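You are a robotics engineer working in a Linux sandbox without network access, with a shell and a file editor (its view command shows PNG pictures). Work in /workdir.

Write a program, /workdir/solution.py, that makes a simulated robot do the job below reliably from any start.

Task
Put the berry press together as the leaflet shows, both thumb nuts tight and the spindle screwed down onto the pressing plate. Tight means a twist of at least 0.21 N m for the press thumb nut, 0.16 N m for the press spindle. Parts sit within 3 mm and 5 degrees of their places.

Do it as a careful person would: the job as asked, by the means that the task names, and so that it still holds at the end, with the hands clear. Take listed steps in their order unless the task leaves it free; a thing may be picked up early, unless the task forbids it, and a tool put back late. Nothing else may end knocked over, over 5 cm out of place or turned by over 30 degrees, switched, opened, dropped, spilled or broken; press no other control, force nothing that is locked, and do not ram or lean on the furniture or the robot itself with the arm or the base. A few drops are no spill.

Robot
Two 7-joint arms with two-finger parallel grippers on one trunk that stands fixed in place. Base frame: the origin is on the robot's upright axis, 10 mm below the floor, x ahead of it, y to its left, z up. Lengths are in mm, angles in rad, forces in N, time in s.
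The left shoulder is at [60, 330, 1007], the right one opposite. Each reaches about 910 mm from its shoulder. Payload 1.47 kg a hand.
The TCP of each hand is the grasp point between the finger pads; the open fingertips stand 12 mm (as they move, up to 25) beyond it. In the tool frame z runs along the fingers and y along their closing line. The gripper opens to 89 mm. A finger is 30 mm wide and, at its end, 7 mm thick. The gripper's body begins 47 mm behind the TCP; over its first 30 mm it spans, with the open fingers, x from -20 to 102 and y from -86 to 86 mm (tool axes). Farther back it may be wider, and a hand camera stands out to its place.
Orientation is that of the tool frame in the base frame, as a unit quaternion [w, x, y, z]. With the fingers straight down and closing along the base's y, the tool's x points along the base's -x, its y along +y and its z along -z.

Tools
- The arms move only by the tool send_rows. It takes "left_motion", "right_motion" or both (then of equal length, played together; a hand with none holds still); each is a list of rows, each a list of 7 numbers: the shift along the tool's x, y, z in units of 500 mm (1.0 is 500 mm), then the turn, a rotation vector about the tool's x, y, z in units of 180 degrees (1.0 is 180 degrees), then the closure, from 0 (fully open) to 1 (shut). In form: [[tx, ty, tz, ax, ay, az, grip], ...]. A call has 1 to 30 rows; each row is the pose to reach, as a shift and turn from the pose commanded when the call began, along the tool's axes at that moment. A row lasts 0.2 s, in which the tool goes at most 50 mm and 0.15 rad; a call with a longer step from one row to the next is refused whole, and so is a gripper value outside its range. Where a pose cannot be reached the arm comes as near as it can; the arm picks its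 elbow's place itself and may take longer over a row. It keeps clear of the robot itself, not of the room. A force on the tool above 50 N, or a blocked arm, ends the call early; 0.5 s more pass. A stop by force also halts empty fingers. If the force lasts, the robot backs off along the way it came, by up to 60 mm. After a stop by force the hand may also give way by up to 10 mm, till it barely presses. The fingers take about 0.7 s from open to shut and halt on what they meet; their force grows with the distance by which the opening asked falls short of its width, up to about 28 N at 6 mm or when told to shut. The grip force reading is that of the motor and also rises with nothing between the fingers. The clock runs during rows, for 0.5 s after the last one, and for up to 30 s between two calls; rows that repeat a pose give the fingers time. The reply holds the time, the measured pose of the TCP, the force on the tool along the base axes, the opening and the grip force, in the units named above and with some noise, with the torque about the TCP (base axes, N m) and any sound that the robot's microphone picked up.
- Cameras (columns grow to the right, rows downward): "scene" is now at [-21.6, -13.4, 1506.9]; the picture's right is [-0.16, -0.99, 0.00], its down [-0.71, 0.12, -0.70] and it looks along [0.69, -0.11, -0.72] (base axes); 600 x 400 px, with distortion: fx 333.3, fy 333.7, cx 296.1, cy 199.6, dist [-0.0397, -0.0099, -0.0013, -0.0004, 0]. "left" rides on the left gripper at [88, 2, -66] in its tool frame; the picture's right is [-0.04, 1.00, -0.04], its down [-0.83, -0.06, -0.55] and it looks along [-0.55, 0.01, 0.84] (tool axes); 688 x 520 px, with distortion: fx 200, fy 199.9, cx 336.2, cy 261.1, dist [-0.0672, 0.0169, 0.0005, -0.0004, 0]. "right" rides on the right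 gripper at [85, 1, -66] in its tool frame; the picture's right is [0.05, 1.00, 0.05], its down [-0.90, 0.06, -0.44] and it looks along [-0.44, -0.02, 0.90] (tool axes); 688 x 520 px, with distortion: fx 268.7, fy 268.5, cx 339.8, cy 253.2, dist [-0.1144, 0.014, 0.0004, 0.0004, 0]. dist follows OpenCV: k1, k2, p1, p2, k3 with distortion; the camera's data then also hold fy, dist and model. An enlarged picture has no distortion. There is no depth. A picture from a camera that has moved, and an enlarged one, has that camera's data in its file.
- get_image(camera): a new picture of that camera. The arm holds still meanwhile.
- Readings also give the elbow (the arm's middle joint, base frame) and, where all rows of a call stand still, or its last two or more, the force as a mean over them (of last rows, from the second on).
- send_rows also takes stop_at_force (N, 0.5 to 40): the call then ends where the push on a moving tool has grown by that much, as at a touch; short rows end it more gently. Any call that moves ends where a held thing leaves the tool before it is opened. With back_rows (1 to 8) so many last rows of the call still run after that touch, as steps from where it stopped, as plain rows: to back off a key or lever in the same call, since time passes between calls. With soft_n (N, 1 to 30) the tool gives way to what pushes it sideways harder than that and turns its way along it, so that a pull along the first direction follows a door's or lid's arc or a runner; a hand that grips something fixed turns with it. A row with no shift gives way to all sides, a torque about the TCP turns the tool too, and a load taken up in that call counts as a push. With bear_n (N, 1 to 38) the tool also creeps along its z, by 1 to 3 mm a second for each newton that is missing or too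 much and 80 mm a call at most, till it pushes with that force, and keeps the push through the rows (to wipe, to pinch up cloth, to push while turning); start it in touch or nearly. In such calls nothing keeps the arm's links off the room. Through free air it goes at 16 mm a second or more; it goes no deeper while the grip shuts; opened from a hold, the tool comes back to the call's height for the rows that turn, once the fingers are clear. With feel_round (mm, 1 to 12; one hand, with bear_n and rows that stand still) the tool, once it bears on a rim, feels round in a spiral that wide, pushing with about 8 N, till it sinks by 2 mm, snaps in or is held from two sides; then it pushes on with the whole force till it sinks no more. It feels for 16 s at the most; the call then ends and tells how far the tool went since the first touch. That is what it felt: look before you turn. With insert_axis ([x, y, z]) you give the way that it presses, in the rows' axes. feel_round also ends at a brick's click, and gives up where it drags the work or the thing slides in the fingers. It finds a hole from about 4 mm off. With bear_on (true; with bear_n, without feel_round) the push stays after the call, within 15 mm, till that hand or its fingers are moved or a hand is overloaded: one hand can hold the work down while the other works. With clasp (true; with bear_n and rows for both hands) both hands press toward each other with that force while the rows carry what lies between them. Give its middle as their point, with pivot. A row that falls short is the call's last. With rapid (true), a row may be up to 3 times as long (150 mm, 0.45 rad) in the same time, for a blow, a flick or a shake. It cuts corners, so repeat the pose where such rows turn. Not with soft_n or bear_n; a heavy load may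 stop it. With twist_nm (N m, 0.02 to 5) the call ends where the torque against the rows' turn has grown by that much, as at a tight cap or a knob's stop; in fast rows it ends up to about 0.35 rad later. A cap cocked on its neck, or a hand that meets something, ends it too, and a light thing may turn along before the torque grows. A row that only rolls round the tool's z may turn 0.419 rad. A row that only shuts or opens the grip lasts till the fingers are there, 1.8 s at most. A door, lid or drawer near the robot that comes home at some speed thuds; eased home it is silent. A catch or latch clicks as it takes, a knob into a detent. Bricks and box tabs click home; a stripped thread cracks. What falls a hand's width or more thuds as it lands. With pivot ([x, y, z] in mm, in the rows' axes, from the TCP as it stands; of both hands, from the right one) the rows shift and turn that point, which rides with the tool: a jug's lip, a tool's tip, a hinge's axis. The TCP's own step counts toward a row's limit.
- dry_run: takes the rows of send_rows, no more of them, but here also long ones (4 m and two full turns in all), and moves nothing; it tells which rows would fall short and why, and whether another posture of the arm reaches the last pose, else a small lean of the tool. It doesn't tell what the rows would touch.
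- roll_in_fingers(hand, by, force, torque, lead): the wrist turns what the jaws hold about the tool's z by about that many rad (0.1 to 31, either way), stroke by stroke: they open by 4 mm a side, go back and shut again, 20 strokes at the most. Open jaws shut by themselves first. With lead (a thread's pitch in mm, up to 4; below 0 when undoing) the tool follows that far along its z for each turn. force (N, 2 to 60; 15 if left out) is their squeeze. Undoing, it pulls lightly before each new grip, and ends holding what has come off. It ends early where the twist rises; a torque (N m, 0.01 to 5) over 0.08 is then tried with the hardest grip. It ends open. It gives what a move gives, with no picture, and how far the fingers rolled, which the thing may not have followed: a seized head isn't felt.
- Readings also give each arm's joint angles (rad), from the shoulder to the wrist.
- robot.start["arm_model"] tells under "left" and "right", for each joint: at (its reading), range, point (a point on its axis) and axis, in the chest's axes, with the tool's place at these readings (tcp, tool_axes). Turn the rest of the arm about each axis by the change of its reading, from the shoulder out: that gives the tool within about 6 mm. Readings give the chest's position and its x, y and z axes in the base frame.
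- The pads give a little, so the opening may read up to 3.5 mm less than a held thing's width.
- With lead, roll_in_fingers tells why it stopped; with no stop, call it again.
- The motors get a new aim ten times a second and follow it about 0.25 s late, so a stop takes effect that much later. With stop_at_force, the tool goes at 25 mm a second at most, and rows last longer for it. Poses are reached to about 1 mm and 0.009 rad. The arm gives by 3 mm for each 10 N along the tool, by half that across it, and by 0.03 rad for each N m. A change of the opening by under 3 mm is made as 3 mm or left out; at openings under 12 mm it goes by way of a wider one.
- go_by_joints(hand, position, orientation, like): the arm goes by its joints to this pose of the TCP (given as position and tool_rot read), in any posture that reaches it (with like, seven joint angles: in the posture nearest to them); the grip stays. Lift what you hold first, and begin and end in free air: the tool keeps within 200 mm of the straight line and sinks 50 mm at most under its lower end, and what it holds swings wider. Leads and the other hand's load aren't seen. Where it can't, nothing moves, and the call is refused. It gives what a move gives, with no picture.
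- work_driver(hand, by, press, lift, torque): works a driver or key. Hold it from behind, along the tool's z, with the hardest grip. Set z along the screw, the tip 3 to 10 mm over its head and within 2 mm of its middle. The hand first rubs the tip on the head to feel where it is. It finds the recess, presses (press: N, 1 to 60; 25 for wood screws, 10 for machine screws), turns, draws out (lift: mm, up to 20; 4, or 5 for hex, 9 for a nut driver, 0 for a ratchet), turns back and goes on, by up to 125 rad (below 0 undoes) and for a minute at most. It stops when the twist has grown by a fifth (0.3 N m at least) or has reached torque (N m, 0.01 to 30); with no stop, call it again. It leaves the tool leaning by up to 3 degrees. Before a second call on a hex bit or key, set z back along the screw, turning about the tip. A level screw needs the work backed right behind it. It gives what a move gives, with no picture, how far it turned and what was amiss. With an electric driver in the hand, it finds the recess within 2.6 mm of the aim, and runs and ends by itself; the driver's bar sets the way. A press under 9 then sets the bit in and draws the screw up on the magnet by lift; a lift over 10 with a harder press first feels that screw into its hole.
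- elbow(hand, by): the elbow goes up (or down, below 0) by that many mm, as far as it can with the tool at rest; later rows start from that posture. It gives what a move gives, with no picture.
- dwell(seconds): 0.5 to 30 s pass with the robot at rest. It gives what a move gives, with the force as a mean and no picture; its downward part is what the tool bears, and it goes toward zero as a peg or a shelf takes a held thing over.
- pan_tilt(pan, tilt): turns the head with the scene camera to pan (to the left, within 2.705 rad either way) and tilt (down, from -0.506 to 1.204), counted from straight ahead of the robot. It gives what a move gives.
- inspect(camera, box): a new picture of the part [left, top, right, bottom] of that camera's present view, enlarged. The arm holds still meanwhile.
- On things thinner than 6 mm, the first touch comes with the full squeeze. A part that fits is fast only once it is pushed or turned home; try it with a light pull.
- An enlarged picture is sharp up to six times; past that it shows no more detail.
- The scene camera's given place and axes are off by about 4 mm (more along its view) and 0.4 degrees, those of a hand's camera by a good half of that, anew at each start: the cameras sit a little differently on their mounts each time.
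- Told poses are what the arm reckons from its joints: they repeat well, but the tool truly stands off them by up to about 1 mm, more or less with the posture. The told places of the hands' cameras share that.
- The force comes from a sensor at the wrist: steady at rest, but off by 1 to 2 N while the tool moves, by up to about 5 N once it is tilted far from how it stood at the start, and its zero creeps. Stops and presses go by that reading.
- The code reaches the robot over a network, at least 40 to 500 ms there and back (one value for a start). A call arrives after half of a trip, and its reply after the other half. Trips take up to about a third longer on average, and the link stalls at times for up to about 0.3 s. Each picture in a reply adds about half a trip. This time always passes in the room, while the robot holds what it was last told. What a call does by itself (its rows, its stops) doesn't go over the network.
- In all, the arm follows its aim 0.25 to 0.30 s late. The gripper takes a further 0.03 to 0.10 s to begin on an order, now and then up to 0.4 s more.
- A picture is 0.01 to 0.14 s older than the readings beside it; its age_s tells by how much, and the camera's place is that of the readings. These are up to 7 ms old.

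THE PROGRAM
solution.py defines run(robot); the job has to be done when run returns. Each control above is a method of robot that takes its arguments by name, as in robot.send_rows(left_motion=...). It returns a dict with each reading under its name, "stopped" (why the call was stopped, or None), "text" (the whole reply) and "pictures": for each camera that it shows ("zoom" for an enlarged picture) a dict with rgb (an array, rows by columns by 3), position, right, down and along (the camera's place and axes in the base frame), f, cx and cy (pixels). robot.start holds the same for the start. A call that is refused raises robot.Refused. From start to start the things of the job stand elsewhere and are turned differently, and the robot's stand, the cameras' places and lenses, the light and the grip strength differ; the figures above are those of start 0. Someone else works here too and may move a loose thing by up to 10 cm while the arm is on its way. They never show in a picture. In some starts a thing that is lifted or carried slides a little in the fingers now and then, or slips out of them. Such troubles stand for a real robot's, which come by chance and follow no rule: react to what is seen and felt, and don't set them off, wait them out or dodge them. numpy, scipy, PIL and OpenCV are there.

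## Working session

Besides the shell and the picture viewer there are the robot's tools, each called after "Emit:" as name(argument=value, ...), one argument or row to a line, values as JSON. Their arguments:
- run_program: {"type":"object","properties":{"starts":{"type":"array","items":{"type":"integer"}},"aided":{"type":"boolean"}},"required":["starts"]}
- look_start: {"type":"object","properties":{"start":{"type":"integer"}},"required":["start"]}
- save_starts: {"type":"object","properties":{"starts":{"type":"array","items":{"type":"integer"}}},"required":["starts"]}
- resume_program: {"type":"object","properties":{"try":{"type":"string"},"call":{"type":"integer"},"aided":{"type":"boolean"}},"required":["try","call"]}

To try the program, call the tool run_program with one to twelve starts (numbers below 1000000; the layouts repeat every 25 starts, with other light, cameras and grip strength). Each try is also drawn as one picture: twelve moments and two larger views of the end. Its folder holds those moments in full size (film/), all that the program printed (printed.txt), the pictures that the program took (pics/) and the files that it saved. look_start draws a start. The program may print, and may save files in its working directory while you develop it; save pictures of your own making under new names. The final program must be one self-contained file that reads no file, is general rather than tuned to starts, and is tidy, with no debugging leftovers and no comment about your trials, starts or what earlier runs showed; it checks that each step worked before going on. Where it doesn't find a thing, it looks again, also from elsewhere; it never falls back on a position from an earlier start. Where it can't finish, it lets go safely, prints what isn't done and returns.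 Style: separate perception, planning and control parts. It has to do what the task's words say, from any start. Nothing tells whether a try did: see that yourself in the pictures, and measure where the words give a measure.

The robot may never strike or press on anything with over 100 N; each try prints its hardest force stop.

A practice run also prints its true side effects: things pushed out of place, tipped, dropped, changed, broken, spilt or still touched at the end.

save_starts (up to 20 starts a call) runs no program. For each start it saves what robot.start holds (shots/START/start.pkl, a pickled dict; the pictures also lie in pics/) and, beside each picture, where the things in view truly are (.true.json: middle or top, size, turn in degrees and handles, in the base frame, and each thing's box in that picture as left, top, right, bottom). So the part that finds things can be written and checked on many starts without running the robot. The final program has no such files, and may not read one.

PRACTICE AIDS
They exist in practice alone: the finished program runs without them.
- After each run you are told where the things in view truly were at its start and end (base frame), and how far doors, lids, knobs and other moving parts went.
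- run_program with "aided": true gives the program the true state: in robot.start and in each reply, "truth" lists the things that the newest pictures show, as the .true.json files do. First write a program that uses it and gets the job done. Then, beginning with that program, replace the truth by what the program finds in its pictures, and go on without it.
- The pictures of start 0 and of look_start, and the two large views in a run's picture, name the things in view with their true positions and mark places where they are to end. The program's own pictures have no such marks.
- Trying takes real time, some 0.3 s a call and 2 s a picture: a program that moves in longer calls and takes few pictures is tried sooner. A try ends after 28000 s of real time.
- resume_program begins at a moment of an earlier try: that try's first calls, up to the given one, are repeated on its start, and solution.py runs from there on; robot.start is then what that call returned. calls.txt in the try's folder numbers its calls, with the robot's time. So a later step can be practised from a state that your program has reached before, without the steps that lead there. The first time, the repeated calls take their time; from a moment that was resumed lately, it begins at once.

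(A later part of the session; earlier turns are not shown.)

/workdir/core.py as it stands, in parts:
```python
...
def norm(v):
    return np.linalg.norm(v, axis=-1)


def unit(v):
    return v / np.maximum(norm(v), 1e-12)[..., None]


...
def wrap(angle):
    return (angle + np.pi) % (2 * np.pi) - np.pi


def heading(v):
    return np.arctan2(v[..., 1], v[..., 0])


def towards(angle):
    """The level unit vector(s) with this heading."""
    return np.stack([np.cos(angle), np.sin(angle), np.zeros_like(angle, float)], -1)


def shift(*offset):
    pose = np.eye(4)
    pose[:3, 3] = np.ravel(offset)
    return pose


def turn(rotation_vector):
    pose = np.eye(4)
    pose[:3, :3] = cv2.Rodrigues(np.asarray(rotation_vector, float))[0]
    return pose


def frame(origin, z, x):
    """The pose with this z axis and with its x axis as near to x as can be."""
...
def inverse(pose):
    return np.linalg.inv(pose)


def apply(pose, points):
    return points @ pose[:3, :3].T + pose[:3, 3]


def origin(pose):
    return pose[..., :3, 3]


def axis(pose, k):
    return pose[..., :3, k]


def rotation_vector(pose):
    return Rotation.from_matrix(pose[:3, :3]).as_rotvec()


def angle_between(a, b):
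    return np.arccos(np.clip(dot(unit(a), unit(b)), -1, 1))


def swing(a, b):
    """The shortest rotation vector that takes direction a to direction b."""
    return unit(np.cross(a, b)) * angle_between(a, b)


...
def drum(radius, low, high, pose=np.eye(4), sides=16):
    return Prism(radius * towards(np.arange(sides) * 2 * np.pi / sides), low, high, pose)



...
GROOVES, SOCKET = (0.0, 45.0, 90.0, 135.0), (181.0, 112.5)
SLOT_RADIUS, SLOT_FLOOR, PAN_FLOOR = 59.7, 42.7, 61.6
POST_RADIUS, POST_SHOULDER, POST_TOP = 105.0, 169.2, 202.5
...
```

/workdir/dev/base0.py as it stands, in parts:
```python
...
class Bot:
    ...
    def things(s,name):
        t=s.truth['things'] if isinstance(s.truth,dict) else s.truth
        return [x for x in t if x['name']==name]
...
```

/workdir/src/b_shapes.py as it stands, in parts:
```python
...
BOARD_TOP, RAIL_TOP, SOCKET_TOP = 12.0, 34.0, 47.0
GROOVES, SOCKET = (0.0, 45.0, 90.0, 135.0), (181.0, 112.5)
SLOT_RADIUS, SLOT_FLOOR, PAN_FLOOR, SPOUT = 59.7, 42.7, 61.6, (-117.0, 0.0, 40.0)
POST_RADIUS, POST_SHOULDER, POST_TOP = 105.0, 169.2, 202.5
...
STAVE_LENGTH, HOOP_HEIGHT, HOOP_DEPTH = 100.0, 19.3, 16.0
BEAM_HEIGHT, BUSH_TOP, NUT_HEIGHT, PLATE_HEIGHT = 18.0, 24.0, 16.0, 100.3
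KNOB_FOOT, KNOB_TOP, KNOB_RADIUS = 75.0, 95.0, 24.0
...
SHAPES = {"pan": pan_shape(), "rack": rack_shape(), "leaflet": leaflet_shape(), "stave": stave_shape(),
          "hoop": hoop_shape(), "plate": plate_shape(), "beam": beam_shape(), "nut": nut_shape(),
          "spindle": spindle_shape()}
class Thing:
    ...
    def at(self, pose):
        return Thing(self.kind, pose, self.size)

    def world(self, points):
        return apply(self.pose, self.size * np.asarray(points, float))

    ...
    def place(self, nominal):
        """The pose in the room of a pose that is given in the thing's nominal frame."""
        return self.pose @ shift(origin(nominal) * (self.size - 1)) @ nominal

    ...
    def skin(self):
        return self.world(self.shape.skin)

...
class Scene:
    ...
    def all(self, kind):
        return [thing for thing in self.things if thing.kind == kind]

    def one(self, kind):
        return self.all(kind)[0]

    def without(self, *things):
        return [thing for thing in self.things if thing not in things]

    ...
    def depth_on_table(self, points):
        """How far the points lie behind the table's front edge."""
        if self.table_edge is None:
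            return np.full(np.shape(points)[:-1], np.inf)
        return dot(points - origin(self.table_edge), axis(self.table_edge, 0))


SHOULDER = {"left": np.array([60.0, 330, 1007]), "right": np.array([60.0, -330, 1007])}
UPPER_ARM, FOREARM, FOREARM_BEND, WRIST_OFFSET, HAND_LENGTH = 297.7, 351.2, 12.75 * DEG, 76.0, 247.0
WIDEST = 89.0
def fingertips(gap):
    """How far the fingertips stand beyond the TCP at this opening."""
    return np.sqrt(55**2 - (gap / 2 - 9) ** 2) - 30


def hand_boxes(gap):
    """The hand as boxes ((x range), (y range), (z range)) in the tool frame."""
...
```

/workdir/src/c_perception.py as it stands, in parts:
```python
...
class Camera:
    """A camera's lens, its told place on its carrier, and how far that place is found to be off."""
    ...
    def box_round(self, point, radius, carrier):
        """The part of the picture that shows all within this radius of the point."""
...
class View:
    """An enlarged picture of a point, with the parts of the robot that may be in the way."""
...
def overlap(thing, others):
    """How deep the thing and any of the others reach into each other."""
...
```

```bash
cd /workdir
cat > src/d_planning.py <<'EOF'


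# ======================================================================================
# Planning: which hand takes a thing how, where it looks from, and which way it goes
# ======================================================================================

LONGEST_STRETCH = 633.0
STRIDE, TURN_STRIDE = 30.0, 0.135


def posture(hand, tools):
    """For tool poses: the arm's stretch from shoulder to wrist, and the wrist's twist, bend and roll."""
    x, z = axis(tools, 0), axis(tools, 2)
    flange = origin(tools) - HAND_LENGTH * z - SHOULDER[hand]
    forearm = unit(flange)
    for _ in range(6):
        out = unit(forearm - dot(forearm, z)[..., None] * z)
        wrist = flange - WRIST_OFFSET * out
        stretch = norm(wrist)
        corner = np.arccos(np.clip((stretch**2 + FOREARM**2 - UPPER_ARM**2) / (2 * stretch * FOREARM), -1, 1))
        slope = (np.arcsin(wrist[..., 2] / stretch) - corner - FOREARM_BEND)[..., None]
        ahead = towards(heading(wrist))
        forearm = ahead * np.cos(slope) + Z * np.sin(slope)
    under = ahead * np.sin(slope) - Z * np.cos(slope)
    twist = np.arctan2(dot(z, np.cross(forearm, under)), dot(z, under))
    return stretch, twist, angle_between(forearm, z), np.arctan2(dot(x, np.cross(z, out)), dot(x, out))


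def strain(hand, tools):
    """How near these tool poses bring the arm to one of its limits: 0 is easy, over 1 is too much."""
    stretch, twist, bend, roll = posture(hand, tools)
    margins = [(LONGEST_STRETCH - stretch) / 30, (stretch - 250) / 60, (110 - abs(twist) / DEG) / 40,
               (bend / DEG - 20) / 15, (158 - abs(roll) / DEG) / 60]
    return np.maximum(1 - np.min(margins, 0), 0)


def eased(hand, tool):
    """The tool pose, leant toward the shoulder if that is needed to reach it."""
    leans = [frame(origin(tool), *apply(turn(angle * DEG * unit(np.cross(origin(tool) - SHOULDER[hand], Z))), tool.T[[2, 0], :3]))
             for angle in range(0, 40, 2)]
    return leans[np.argmax(posture(hand, np.array(leans))[0] < LONGEST_STRETCH)]


def tool_pose(position, yaw, lean=(0, 0, 0)):
    """Fingers down and the tool's x at this heading, then leant by a level rotation vector."""
    return shift(position) @ turn(lean) @ frame((0, 0, 0), -Z, towards(yaw))


def steps(hand, start, goal, stride=STRIDE):
    """Tool poses from start to goal, one for each row; the wrist rolls the way round that it can."""
    def parts(tool):
        lean, ahead = swing(-Z, axis(tool, 2)), heading(origin(tool) - SHOULDER[hand])
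        return np.r_[origin(tool), ahead + wrap(heading(axis(turn(-lean) @ tool, 0)) - ahead), lean]

    first, change = parts(start), parts(goal) - parts(start)
    count = int(max(norm(change[:3]) / stride, 1.05 * (abs(change[3]) + norm(change[4:])) / TURN_STRIDE)) + 1
    return [tool_pose(part[:3], part[3], part[4:]) for part in first + np.outer(np.arange(1, count + 1) / count, change)]


def clearance(pose, boxes, cloud, enough):
    """How far the cloud's points stay from boxes that are given in the frame of a pose."""
    points = apply(inverse(pose), cloud)
    for k in (1, 0, 2):
        points = points[(points[:, k] > boxes[:, k, 0].min() - enough) & (points[:, k] < boxes[:, k, 1].max() + enough)]
    outside = [np.maximum(boxes[:, k, :1] - points[:, k], points[:, k] - boxes[:, k, 1:]) for k in range(3)]
    return np.sqrt(sum(np.maximum(part, 0) ** 2 for part in outside).min(initial=enough**2))


def lowest(pose, boxes):
    return (boxes * pose[2, :3, None]).min(2).sum(1).min() + pose[2, 3]


def cloud_of(things):
    return np.vstack([np.empty((0, 3))] + [thing.skin for thing in things])


def route(hand, start, goal, gap, scene, load=None):
    """Tool poses from start to goal, over the things and no higher than need be; None if there's no way."""
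    cloud, bodies = cloud_of(scene.without(load)), [(np.eye(4), hand_boxes(gap))]
    if load:
        bodies.append((inverse(start) @ load.pose, load.size * load.shape.bounds[None]))

    def room(tool):
        return np.array([min(clearance(tool @ grip, boxes, cloud, 22), lowest(tool @ grip, boxes) - scene.table - RAIL_TOP)
                         for grip, boxes in bodies])

    def passable(tools, least):
        _, _, _, roll = posture(hand, np.array(tools))
        return (strain(hand, np.array(tools)).max() < limit and abs(np.diff(roll)).max(initial=0) < 1
                and all((room(tool) >= least - 2).all() for tool in tools))

    limit, first, last = max(1.2, strain(hand, start) + 0.1), room(start), room(goal)
    if passable(steps(hand, start, goal, STRIDE / 2), 22 if norm(origin(goal - start)) > 40 else np.minimum(first, last)):
        return steps(hand, start, goal)
    for height in np.arange(max(start[2, 3], goal[2, 3]), scene.table + 480, 20):
        above = [eased(hand, shift(0, 0, height - tool[2, 3]) @ tool) for tool in (start, goal)]
        up, across, down = steps(hand, start, above[0]), steps(hand, *above), steps(hand, above[1], goal)
        if passable(across, 22) and passable(up, 0.7 * first) and passable(down, 0.7 * last):
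            return up + across + down
    return None


class Grasp:
    """A way to hold a thing, in the thing's own frame.

    The fingers close along one axis and point down, tilted about it. The spot on the thing comes to lie
    so far (bite) behind the fingertips, and so far (aside) from their middle toward their lower edge.
    """

    def __init__(self, width, spare, spot, closing, tilt, bite, aside=0.0, cost=0.0):
        self.width, self.opening, self.tilt = width, width + spare, tilt
        self.cost = cost + abs(tilt) / 30
        along = apply(turn(tilt * DEG * closing), unit(closing * closing[2] - Z))
        across = np.cross(closing, along)
        self.pose = frame(spot + along * (bite - fingertips(width)) + aside * np.sign(across[2]) * across, along, across)
        self.boxes = np.unique(np.vstack([hand_boxes(width), hand_boxes(self.opening)]), axis=0)


def grasps_of(thing):
    """The ways to hold a thing; the steeply tilted ones only where it has to be set upright."""
    size, lying = thing.size, abs(axis(thing.pose, 2)[2]) < 0.8

    def tilts(gentle, steep=()):
        return sorted({sign * tilt for tilt in gentle + (steep if lying else ()) for sign in (1, -1)})

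    if thing.kind == "stave":
        top = (size * STAVE_LENGTH - 13) * Z
        by_faces = [Grasp(10 * size, 12, top, Y, tilt, bite, cost=(13 - bite) / 20)
                    for tilt in tilts((0, 7, 14, 21, 30), (45, 65)) for bite in ((13, 2, -9) if lying else (13,))]
        by_edges = [Grasp(40 * size, 14, top - 20 * Z + 3.3 * np.sign(tilt) * Y, X, tilt, 0, -15) for tilt in tilts((), (45, 58, 70))]
        return by_faces + by_edges
    if thing.kind == "hoop":
        wall, draft = size * np.array([64.2, 0, HOOP_HEIGHT]), unit(X + 0.058 * Z)
        return [Grasp(19.5 * size, 14, wall, side * draft, tilt, 13 - abs(tilt) / 6) for side in (1, -1) for tilt in tilts((0, 8, 16))]
    if thing.kind == "plate":
        return [Grasp(35.7 * size, 16, (size * PLATE_HEIGHT - 12) * Z, Y, tilt, 14) for tilt in tilts((0, 8, 16, 24), (45, 65))]
    if thing.kind == "beam":
        return [Grasp(32 * size, 18, 2.5 * Z, X, tilt, 0, 15 * (tilt != 0)) for tilt in tilts((0, 10, 20))]
    if thing.kind == "nut":
        return [Grasp(30 * size, 16, (2.5 + abs(tilt) / 9) * Z, Y, tilt, 0, min(abs(tilt) / 3, 8), cost=0.3 * (tilt != 0))
                for tilt in tilts((0, 8, 16, 24, 32), (45,))]
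    knob = size * (KNOB_FOOT + 8) * Z
    return [Grasp(47.4 * size, 18, knob, Y, tilt, 11) for tilt in tilts((0, 8, 16, 24, 32), (42, 52, 62, 72, 82))]


def twins(kind):
    """The turns of a thing about its middle that leave it looking the same."""
    count = 2 if kind in ("stave", "beam") else 32
    flips = [np.eye(4), turn(np.pi * X)] if kind in ("stave", "nut") else [np.eye(4)]
    middle = SHAPES[kind].middle[2] * Z
    return np.array([shift(middle) @ flip @ turn(k * 2 * np.pi / count * Z) @ shift(-middle) for flip in flips for k in range(count)])


class Holds:
    """For a thing at one place: what it costs each hand to hold it by each grasp, and which twin pose serves best."""

    def __init__(self, thing, grasps, others):
        self.grasps = grasps
        self.costs, self.poses = np.full((len(HANDS), len(grasps)), np.inf), {}
        poses, floor, cloud = thing.pose @ twins(thing.kind), thing.skin[:, 2].min(), cloud_of(others)
        cloud = cloud[norm(cloud - thing.middle) < 350]
        for (h, hand), (g, grasp) in itertools.product(enumerate(HANDS), enumerate(grasps)):
            tools = poses @ grasp.pose
            effort = np.maximum(strain(hand, tools), strain(hand, shift(35 * Z) @ tools))
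            efforts = grasp.cost + effort**2 + abs(posture(hand, tools)[3]) / 20 + 2 * (1 + axis(tools, 2)[:, 2])
            for k in np.argsort(np.where(effort < 1, efforts, np.inf)):
                if effort[k] >= 1 or efforts[k] >= self.costs[h, g]:
                    break
                room = clearance(tools[k], grasp.boxes, cloud, 12) if lowest(tools[k], grasp.boxes) > floor + 0.5 else 0
                cost = efforts[k] + 3 / (1 + room) - 3 / 13
                if room > 0.4 and cost < self.costs[h, g]:
                    self.costs[h, g], self.poses[h, g] = cost, poses[k]


class Move:
    """The cheapest way to carry a thing from one place to another without changing the grip."""

    def __init__(self, source, target):
        costs = source.costs + target.costs
        best = np.unravel_index(costs.argmin(), costs.shape)
        self.cost, self.hand, self.grasp = costs[best], HANDS[best[0]], source.grasps[best[1]]
        self.start, self.goal = source.poses.get(best), target.poses.get(best)


def rests(thing, scene):
    """Places where the thing can be stood for a moment, to be taken another way."""
    rack, pan = scene.one("rack"), scene.one("pan")
    if thing.kind == "stave":
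        places = [rack.place(shift(x, y, BOARD_TOP) @ turn(np.pi / 2 * Z)) for x in GROOVES for y in (-45, 0, 45)]
    elif thing.kind == "spindle":
        return [rack.place(shift(*SOCKET, BOARD_TOP))]
    else:
        places = [rack.place(shift(x, y, RAIL_TOP)) for x in GROOVES[:3] for y in (-55, 0, 55) if thing.kind == "nut"]
        places += [pan.place(shift(x, y, 0)) for x in (0, 80, 160) for y in (-160, 160)]
    near = scene.without(thing, rack)
    return [place for place in places if scene.depth_on_table(origin(place)) > thing.shape.radius
            and overlap(thing.at(place), near) < -4 and overlap(thing.at(place), [rack]) < 1]


def plan_move(thing, goal, scene):
    """The next move that brings the thing to its goal, or to a rest from which it can get there."""
    others, upright = scene.without(thing), thing.at(goal)
    grasps, later_grasps = grasps_of(thing), grasps_of(upright)
    source = Holds(thing, grasps, others)
    best = Move(source, Holds(upright, grasps, others))
    total = best.cost
    if total > 6:
        target = Holds(upright, later_grasps, others)
        for rest in map(thing.at, rests(thing, scene)):
            onward = Move(Holds(rest, later_grasps, others), target).cost + 1
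            move = Move(source, Holds(rest, grasps, others)) if onward < total else None
            if move and move.cost + onward < total:
                best, total = move, move.cost + onward
    return best if np.isfinite(total) else None


def pair_up(things, goals, scene):
    """Shares like things out among their goals; gives the pair to begin with, whose goal is hardest to get at."""
    grasps, placed = grasps_of(things[0].at(goals[0])), [things[0].at(goal) for goal in goals]
    sources = [Holds(thing, grasps, scene.without(thing)) for thing in things]
    targets = [Holds(one, grasps, scene.without(*things) + [other for other in placed if other is not one]) for one in placed]
    costs = np.array([[min(Move(source, target).cost, 12) for target in targets] for source in sources])
    pairs = zip(*linear_sum_assignment(costs))
    row, column = max(pairs, key=lambda pair: (costs[pair] < 12, targets[pair[1]].costs.min()))
    return things[row], column


def screwing_pose(thing, scene):
    """The hand and the tool pose for turning a nut or the spindle; the hand must be free to roll all round."""
    grasp = next(grasp for grasp in grasps_of(thing) if grasp.tilt == 0)
    upright = thing.pose if axis(thing.pose, 2)[2] > 0 else thing.pose @ twins(thing.kind)[-1]
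    position = origin(upright @ grasp.pose)
    tools = {hand: tool_pose(position, heading(position - SHOULDER[hand])) for hand in HANDS}
    hand = min(HANDS, key=lambda hand: posture(hand, tools[hand])[0])
    return hand, tools[hand], grasp


def viewpoint(hand, mount, start, point, direction, distance, scene):
    """A tool pose from which the hand's camera sees the point from about this direction, and its cost."""
    sight = unit(Z - 0.27 * X)
    ahead, tools = heading(point - SHOULDER[hand]), []
    for yaw, forward, sideways in itertools.product(range(-135, 136, 27), range(-10, 45, 9), range(-30, 31, 10)):
        tool = tool_pose((0, 0, 0), ahead + yaw * DEG, DEG * (sideways * towards(ahead) - forward * towards(ahead + np.pi / 2)))
        tools.append(shift(point - apply(tool, origin(mount) + distance * sight)) @ tool)
    tools = np.array(tools)
    effort = strain(hand, tools)
    costs = (angle_between(-tools[:, :3, :3] @ sight, direction) / (8 * DEG)) ** 2 + effort**2
    costs += angle_between(axis(tools, 0), axis(start, 0)) + angle_between(axis(tools, 2), -Z)
    cloud, boxes = cloud_of(scene.things), hand_boxes(WIDEST)
    for k in np.argsort(costs):
        if effort[k] < 1 and clearance(tools[k], boxes, cloud, 40) > 35 and lowest(tools[k], boxes) > scene.table + 140:
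            return tools[k], costs[k]
    return None, np.inf


def waiting_pose(hand):
    """Where a hand waits: out of the other's way, with its camera turned toward the middle of the table."""
    side = np.sign(SHOULDER[hand][1])
    return tool_pose(SHOULDER[hand] + (340, side * 170, 70), side * 80 * DEG, -side * 22 * DEG * X)


def pan_goal(scene):
    """A free place for the pan, on the table and within good reach of both hands."""
    pan = scene.one("pan")
    centre, tree = origin(pan.pose), cKDTree(cloud_of(scene.without(pan))[:, :2])
    places = centre + np.stack(np.meshgrid(np.arange(-360, 1, 8), np.arange(-200, 201, 8), 0), -1).reshape(-1, 3)
    room = np.min([tree.query((places + share * (centre - places))[:, :2])[0] for share in (0, 0.2, 0.4, 0.6)], 0)
    spans = np.sort([norm((places - SHOULDER[hand])[:, :2]) for hand in HANDS], 0)
    costs = (np.maximum(spans[0] - 570, 0) / 20) ** 2 + (np.maximum(spans[1] - 600, 0) / 45) ** 2 + norm(places - centre) / 200
    costs += (np.maximum(140 * pan.size - room, 0) / 2) ** 2 + (np.maximum(130 - scene.depth_on_table(places), 0) / 25) ** 2
    return places[np.argmin(np.where(scene.depth_on_table(places) > 85 * pan.size, costs, np.inf))]


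def towing_poses(pan, goal):
    """Tool poses that tow the pan by its spout; like a trailer, it swings in behind the hand."""
    def at_spout(spot, ahead):
        return tool_pose(spot, heading(ahead), 25 * DEG * np.cross(ahead, Z)) @ shift(-10 * Z)

    def tow(end):
        tail, poses = spout + wheelbase * axis(pan.pose, 0), []
        for spot in np.linspace(spout, end, int(norm(end - spout) / 2.4) + 2):
            ahead = unit(tail - spot)
            tail = spot + wheelbase * ahead
            poses.append(at_spout(spot, ahead))
        return poses, (goal - end - pan.size * SPOUT[0] * -ahead) * (1, 1, 0)

    spout, wheelbase = pan.world(SPOUT), 187 * pan.size
    end = spout + goal - origin(pan.pose)
    for _ in range(8):
        poses, miss = tow(end)
        end = end + 0.7 * miss
    return poses
EOF
python3 - <<'EOF'
import re
p='/workdir/src/b_shapes.py'; s=open(p).read()
s=s.replace("SLOT_RADIUS, SLOT_FLOOR, PAN_FLOOR = 59.7, 42.7, 61.6","SLOT_RADIUS, SLOT_FLOOR, PAN_FLOOR, SPOUT = 59.7, 42.7, 61.6, (-117.0, 0.0, 40.0)")
open(p,'w').write(s)
EOF
cat > src/e_control.py <<'EOF'


# ======================================================================================
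# Control: the robot's calls, and what the hands feel
# ======================================================================================


class Mishap(Exception):
    """A step hasn't gone as planned."""


class Dropped(Mishap):
    """The thing that a hand held has left it."""


class Arm:
    """One arm. Rows count from the pose last commanded, so that pose is kept as its aim."""

    def __init__(self, body, hand):
        self.body, self.hand = body, hand
        self.aim, self.opening = self.pose, self.gap
        self.load = self.grip = None

    def reading(self, name):
        return np.array(self.body.readings[f"{self.hand}_{name}"], float)

    @property
    def pose(self):
        return shift(self.reading("position")) @ turn(Rotation.from_quat(np.roll(self.reading("tool_rot"), -1)).as_rotvec())

    @property
    def gap(self):
        return float(self.reading("finger_gap"))

    def send(self, poses, **options):
        """Goes through these tool poses, one to a row. Gives why it was stopped, or None."""
        for first in range(0, len(poses), 20):
            part = poses[first : first + 20]
            moves = inverse(self.aim) @ np.array(part)
            closure = np.clip(1 - self.opening / WIDEST, 0, 1)
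            rows = [np.r_[origin(move) / 500, rotation_vector(move) / np.pi, closure].tolist() for move in moves]
            stopped = self.body.call("send_rows", **{f"{self.hand}_motion": rows}, **options)["stopped"]
            short = norm(origin(self.pose - part[-1])) > 3.5 + 0.4 * norm(self.reading("wrist_force"))
            self.aim = self.pose if stopped or short else part[-1]
            self.follow_load(stopped)
            if stopped or short:
                return stopped or "the arm fell short"
        return None

    def follow_load(self, stopped):
        if self.load:
            self.load.pose = self.pose @ self.grip
            if self.gap < 3 or "left the tool" in (stopped or ""):
                kind, self.load = self.load.kind, None
                raise Dropped(f"the {kind} slipped out of the {self.hand} hand")

    def follow(self, poses, **options):
        """Goes through poses in free air."""
        stopped = self.send(poses, **options)
        if stopped:
            raise Mishap(f"the {self.hand} arm was stopped: {stopped}")

    def move(self, goal, stride=STRIDE, **options):
        self.follow(steps(self.hand, self.aim, goal, stride), **options)

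    def travel(self, goal, scene):
        """Goes to a pose by a way that keeps clear of the things."""
        poses = route(self.hand, self.aim, goal, max(self.gap, self.opening), scene, self.load)
        if poses is None:
            raise Mishap(f"the {self.hand} arm has no clear way")
        self.follow(poses)

    def corrected(self, goal):
        """The pose to command, near the present one, so that the measured pose becomes the goal."""
        return goal @ inverse(self.pose) @ self.aim

    def settle(self, goal):
        """Brings the measured pose onto a goal nearby."""
        for _ in range(3):
            miss = inverse(self.pose) @ goal
            if norm(origin(miss)) < 0.3 and norm(rotation_vector(miss)) < 0.15 * DEG:
                break
            poses = steps(self.hand, self.aim, self.corrected(goal), 10)
            self.follow(poses + poses[-1:])

    def feel(self, offset, force, stride=4.0):
        """Moves by an offset, slowly, until it touches something. Tells whether it did."""
        return self.send(steps(self.hand, self.aim, shift(offset) @ self.aim, stride), stop_at_force=force) is not None

    def jaws(self, opening):
        self.opening = opening
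        self.send([self.aim] * 2)

    def hold(self, thing):
        """Notes that the thing, as it now stands, rides with the hand."""
        self.load, self.grip = thing, inverse(self.pose) @ thing.pose

    def release(self, opening):
        self.load = None
        self.jaws(opening)

    def roll(self, angle, lead, torque):
        """Screws what is between the fingers, and ends open. Gives the angle rolled and why it stopped."""
        self.load = None
        reply = self.body.call("roll_in_fingers", hand=self.hand, by=angle, lead=lead, torque=torque)
        self.aim, self.opening = self.pose, self.gap
        return reply.get("fingers rolled", 0.0), reply["stopped"]

    def unwind(self):
        """Takes the empty hand from free air to its waiting pose by the joints, in the arm's plainest posture."""
        goal = waiting_pose(self.hand)
        self.body.call("go_by_joints", hand=self.hand, position=origin(goal).tolist(), like=[0, -0.4, 0, 1.9, 0, 1.4, 0],
                       orientation=np.roll(Rotation.from_matrix(goal[:3, :3]).as_quat(), 1).tolist())
        self.aim = self.pose

    def solids(self):
        """The hand and the arm's links, as far as they can hide things from a camera."""
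        elbow, wrist = self.reading("elbow"), apply(self.pose, -(HAND_LENGTH + 10) * Z)
        links = [drum(58, -50, norm(end - elbow) + 30, frame(elbow, end - elbow, Y), 8) for end in (SHOULDER[self.hand], wrist)]
        return links + [box(*sides, self.pose) for sides in hand_boxes(self.gap)]


class Body:
    """The robot, with its newest readings, its arms and its cameras."""

    def __init__(self, robot):
        self.robot, self.readings = robot, dict(robot.start)
        self.arms = {hand: Arm(self, hand) for hand in HANDS}
        self.cameras = {name: Camera(name, picture, self.carrier(name)) for name, picture in robot.start["pictures"].items()}

    def call(self, control, **arguments):
        try:
            reply = getattr(self.robot, control)(**arguments)
        except self.robot.Refused as refusal:
            raise Mishap(f"{control} was refused: {refusal}") from refusal
        self.readings.update(reply)
        return reply

    def carrier(self, camera):
        return self.arms[camera].pose if camera in self.arms else np.eye(4)

    def look(self, name, point, radius):
        """An enlarged picture, by this camera, of what lies round a point."""
        camera = self.cameras[name]
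        reply = self.call("inspect", camera=name, box=camera.box_round(point, radius, self.carrier(name)))
        return View(camera, reply["pictures"]["zoom"], point, [solid for arm in self.arms.values() for solid in arm.solids()])
EOF
grep -rn "short" runs/*/printed.txt | head -5 | cut -c1-400; cat runs/016_start9/calls.txt | tail -5 | cut -c1-300
```

```text
runs/003_start0/printed.txt:25:right hand would fall short: row 1 (row 1: the arm is stretched; short by 129.0 mm and 0.0 rad; no clear posture reaches the last pose from here)
runs/003_start0/printed.txt:26:right hand would fall short: row 2, 3 (row 2: joint 7 at its end (1 is at the shoulder); short by 2.0 mm and 0.873 rad; another posture of the arm reaches the last pose)
93 287.4 s roll_in_fingers
94 287.4 s get_image
95 288.5 s send_rows
96 289.5 s send_rows
97 289.6 s inspect
```

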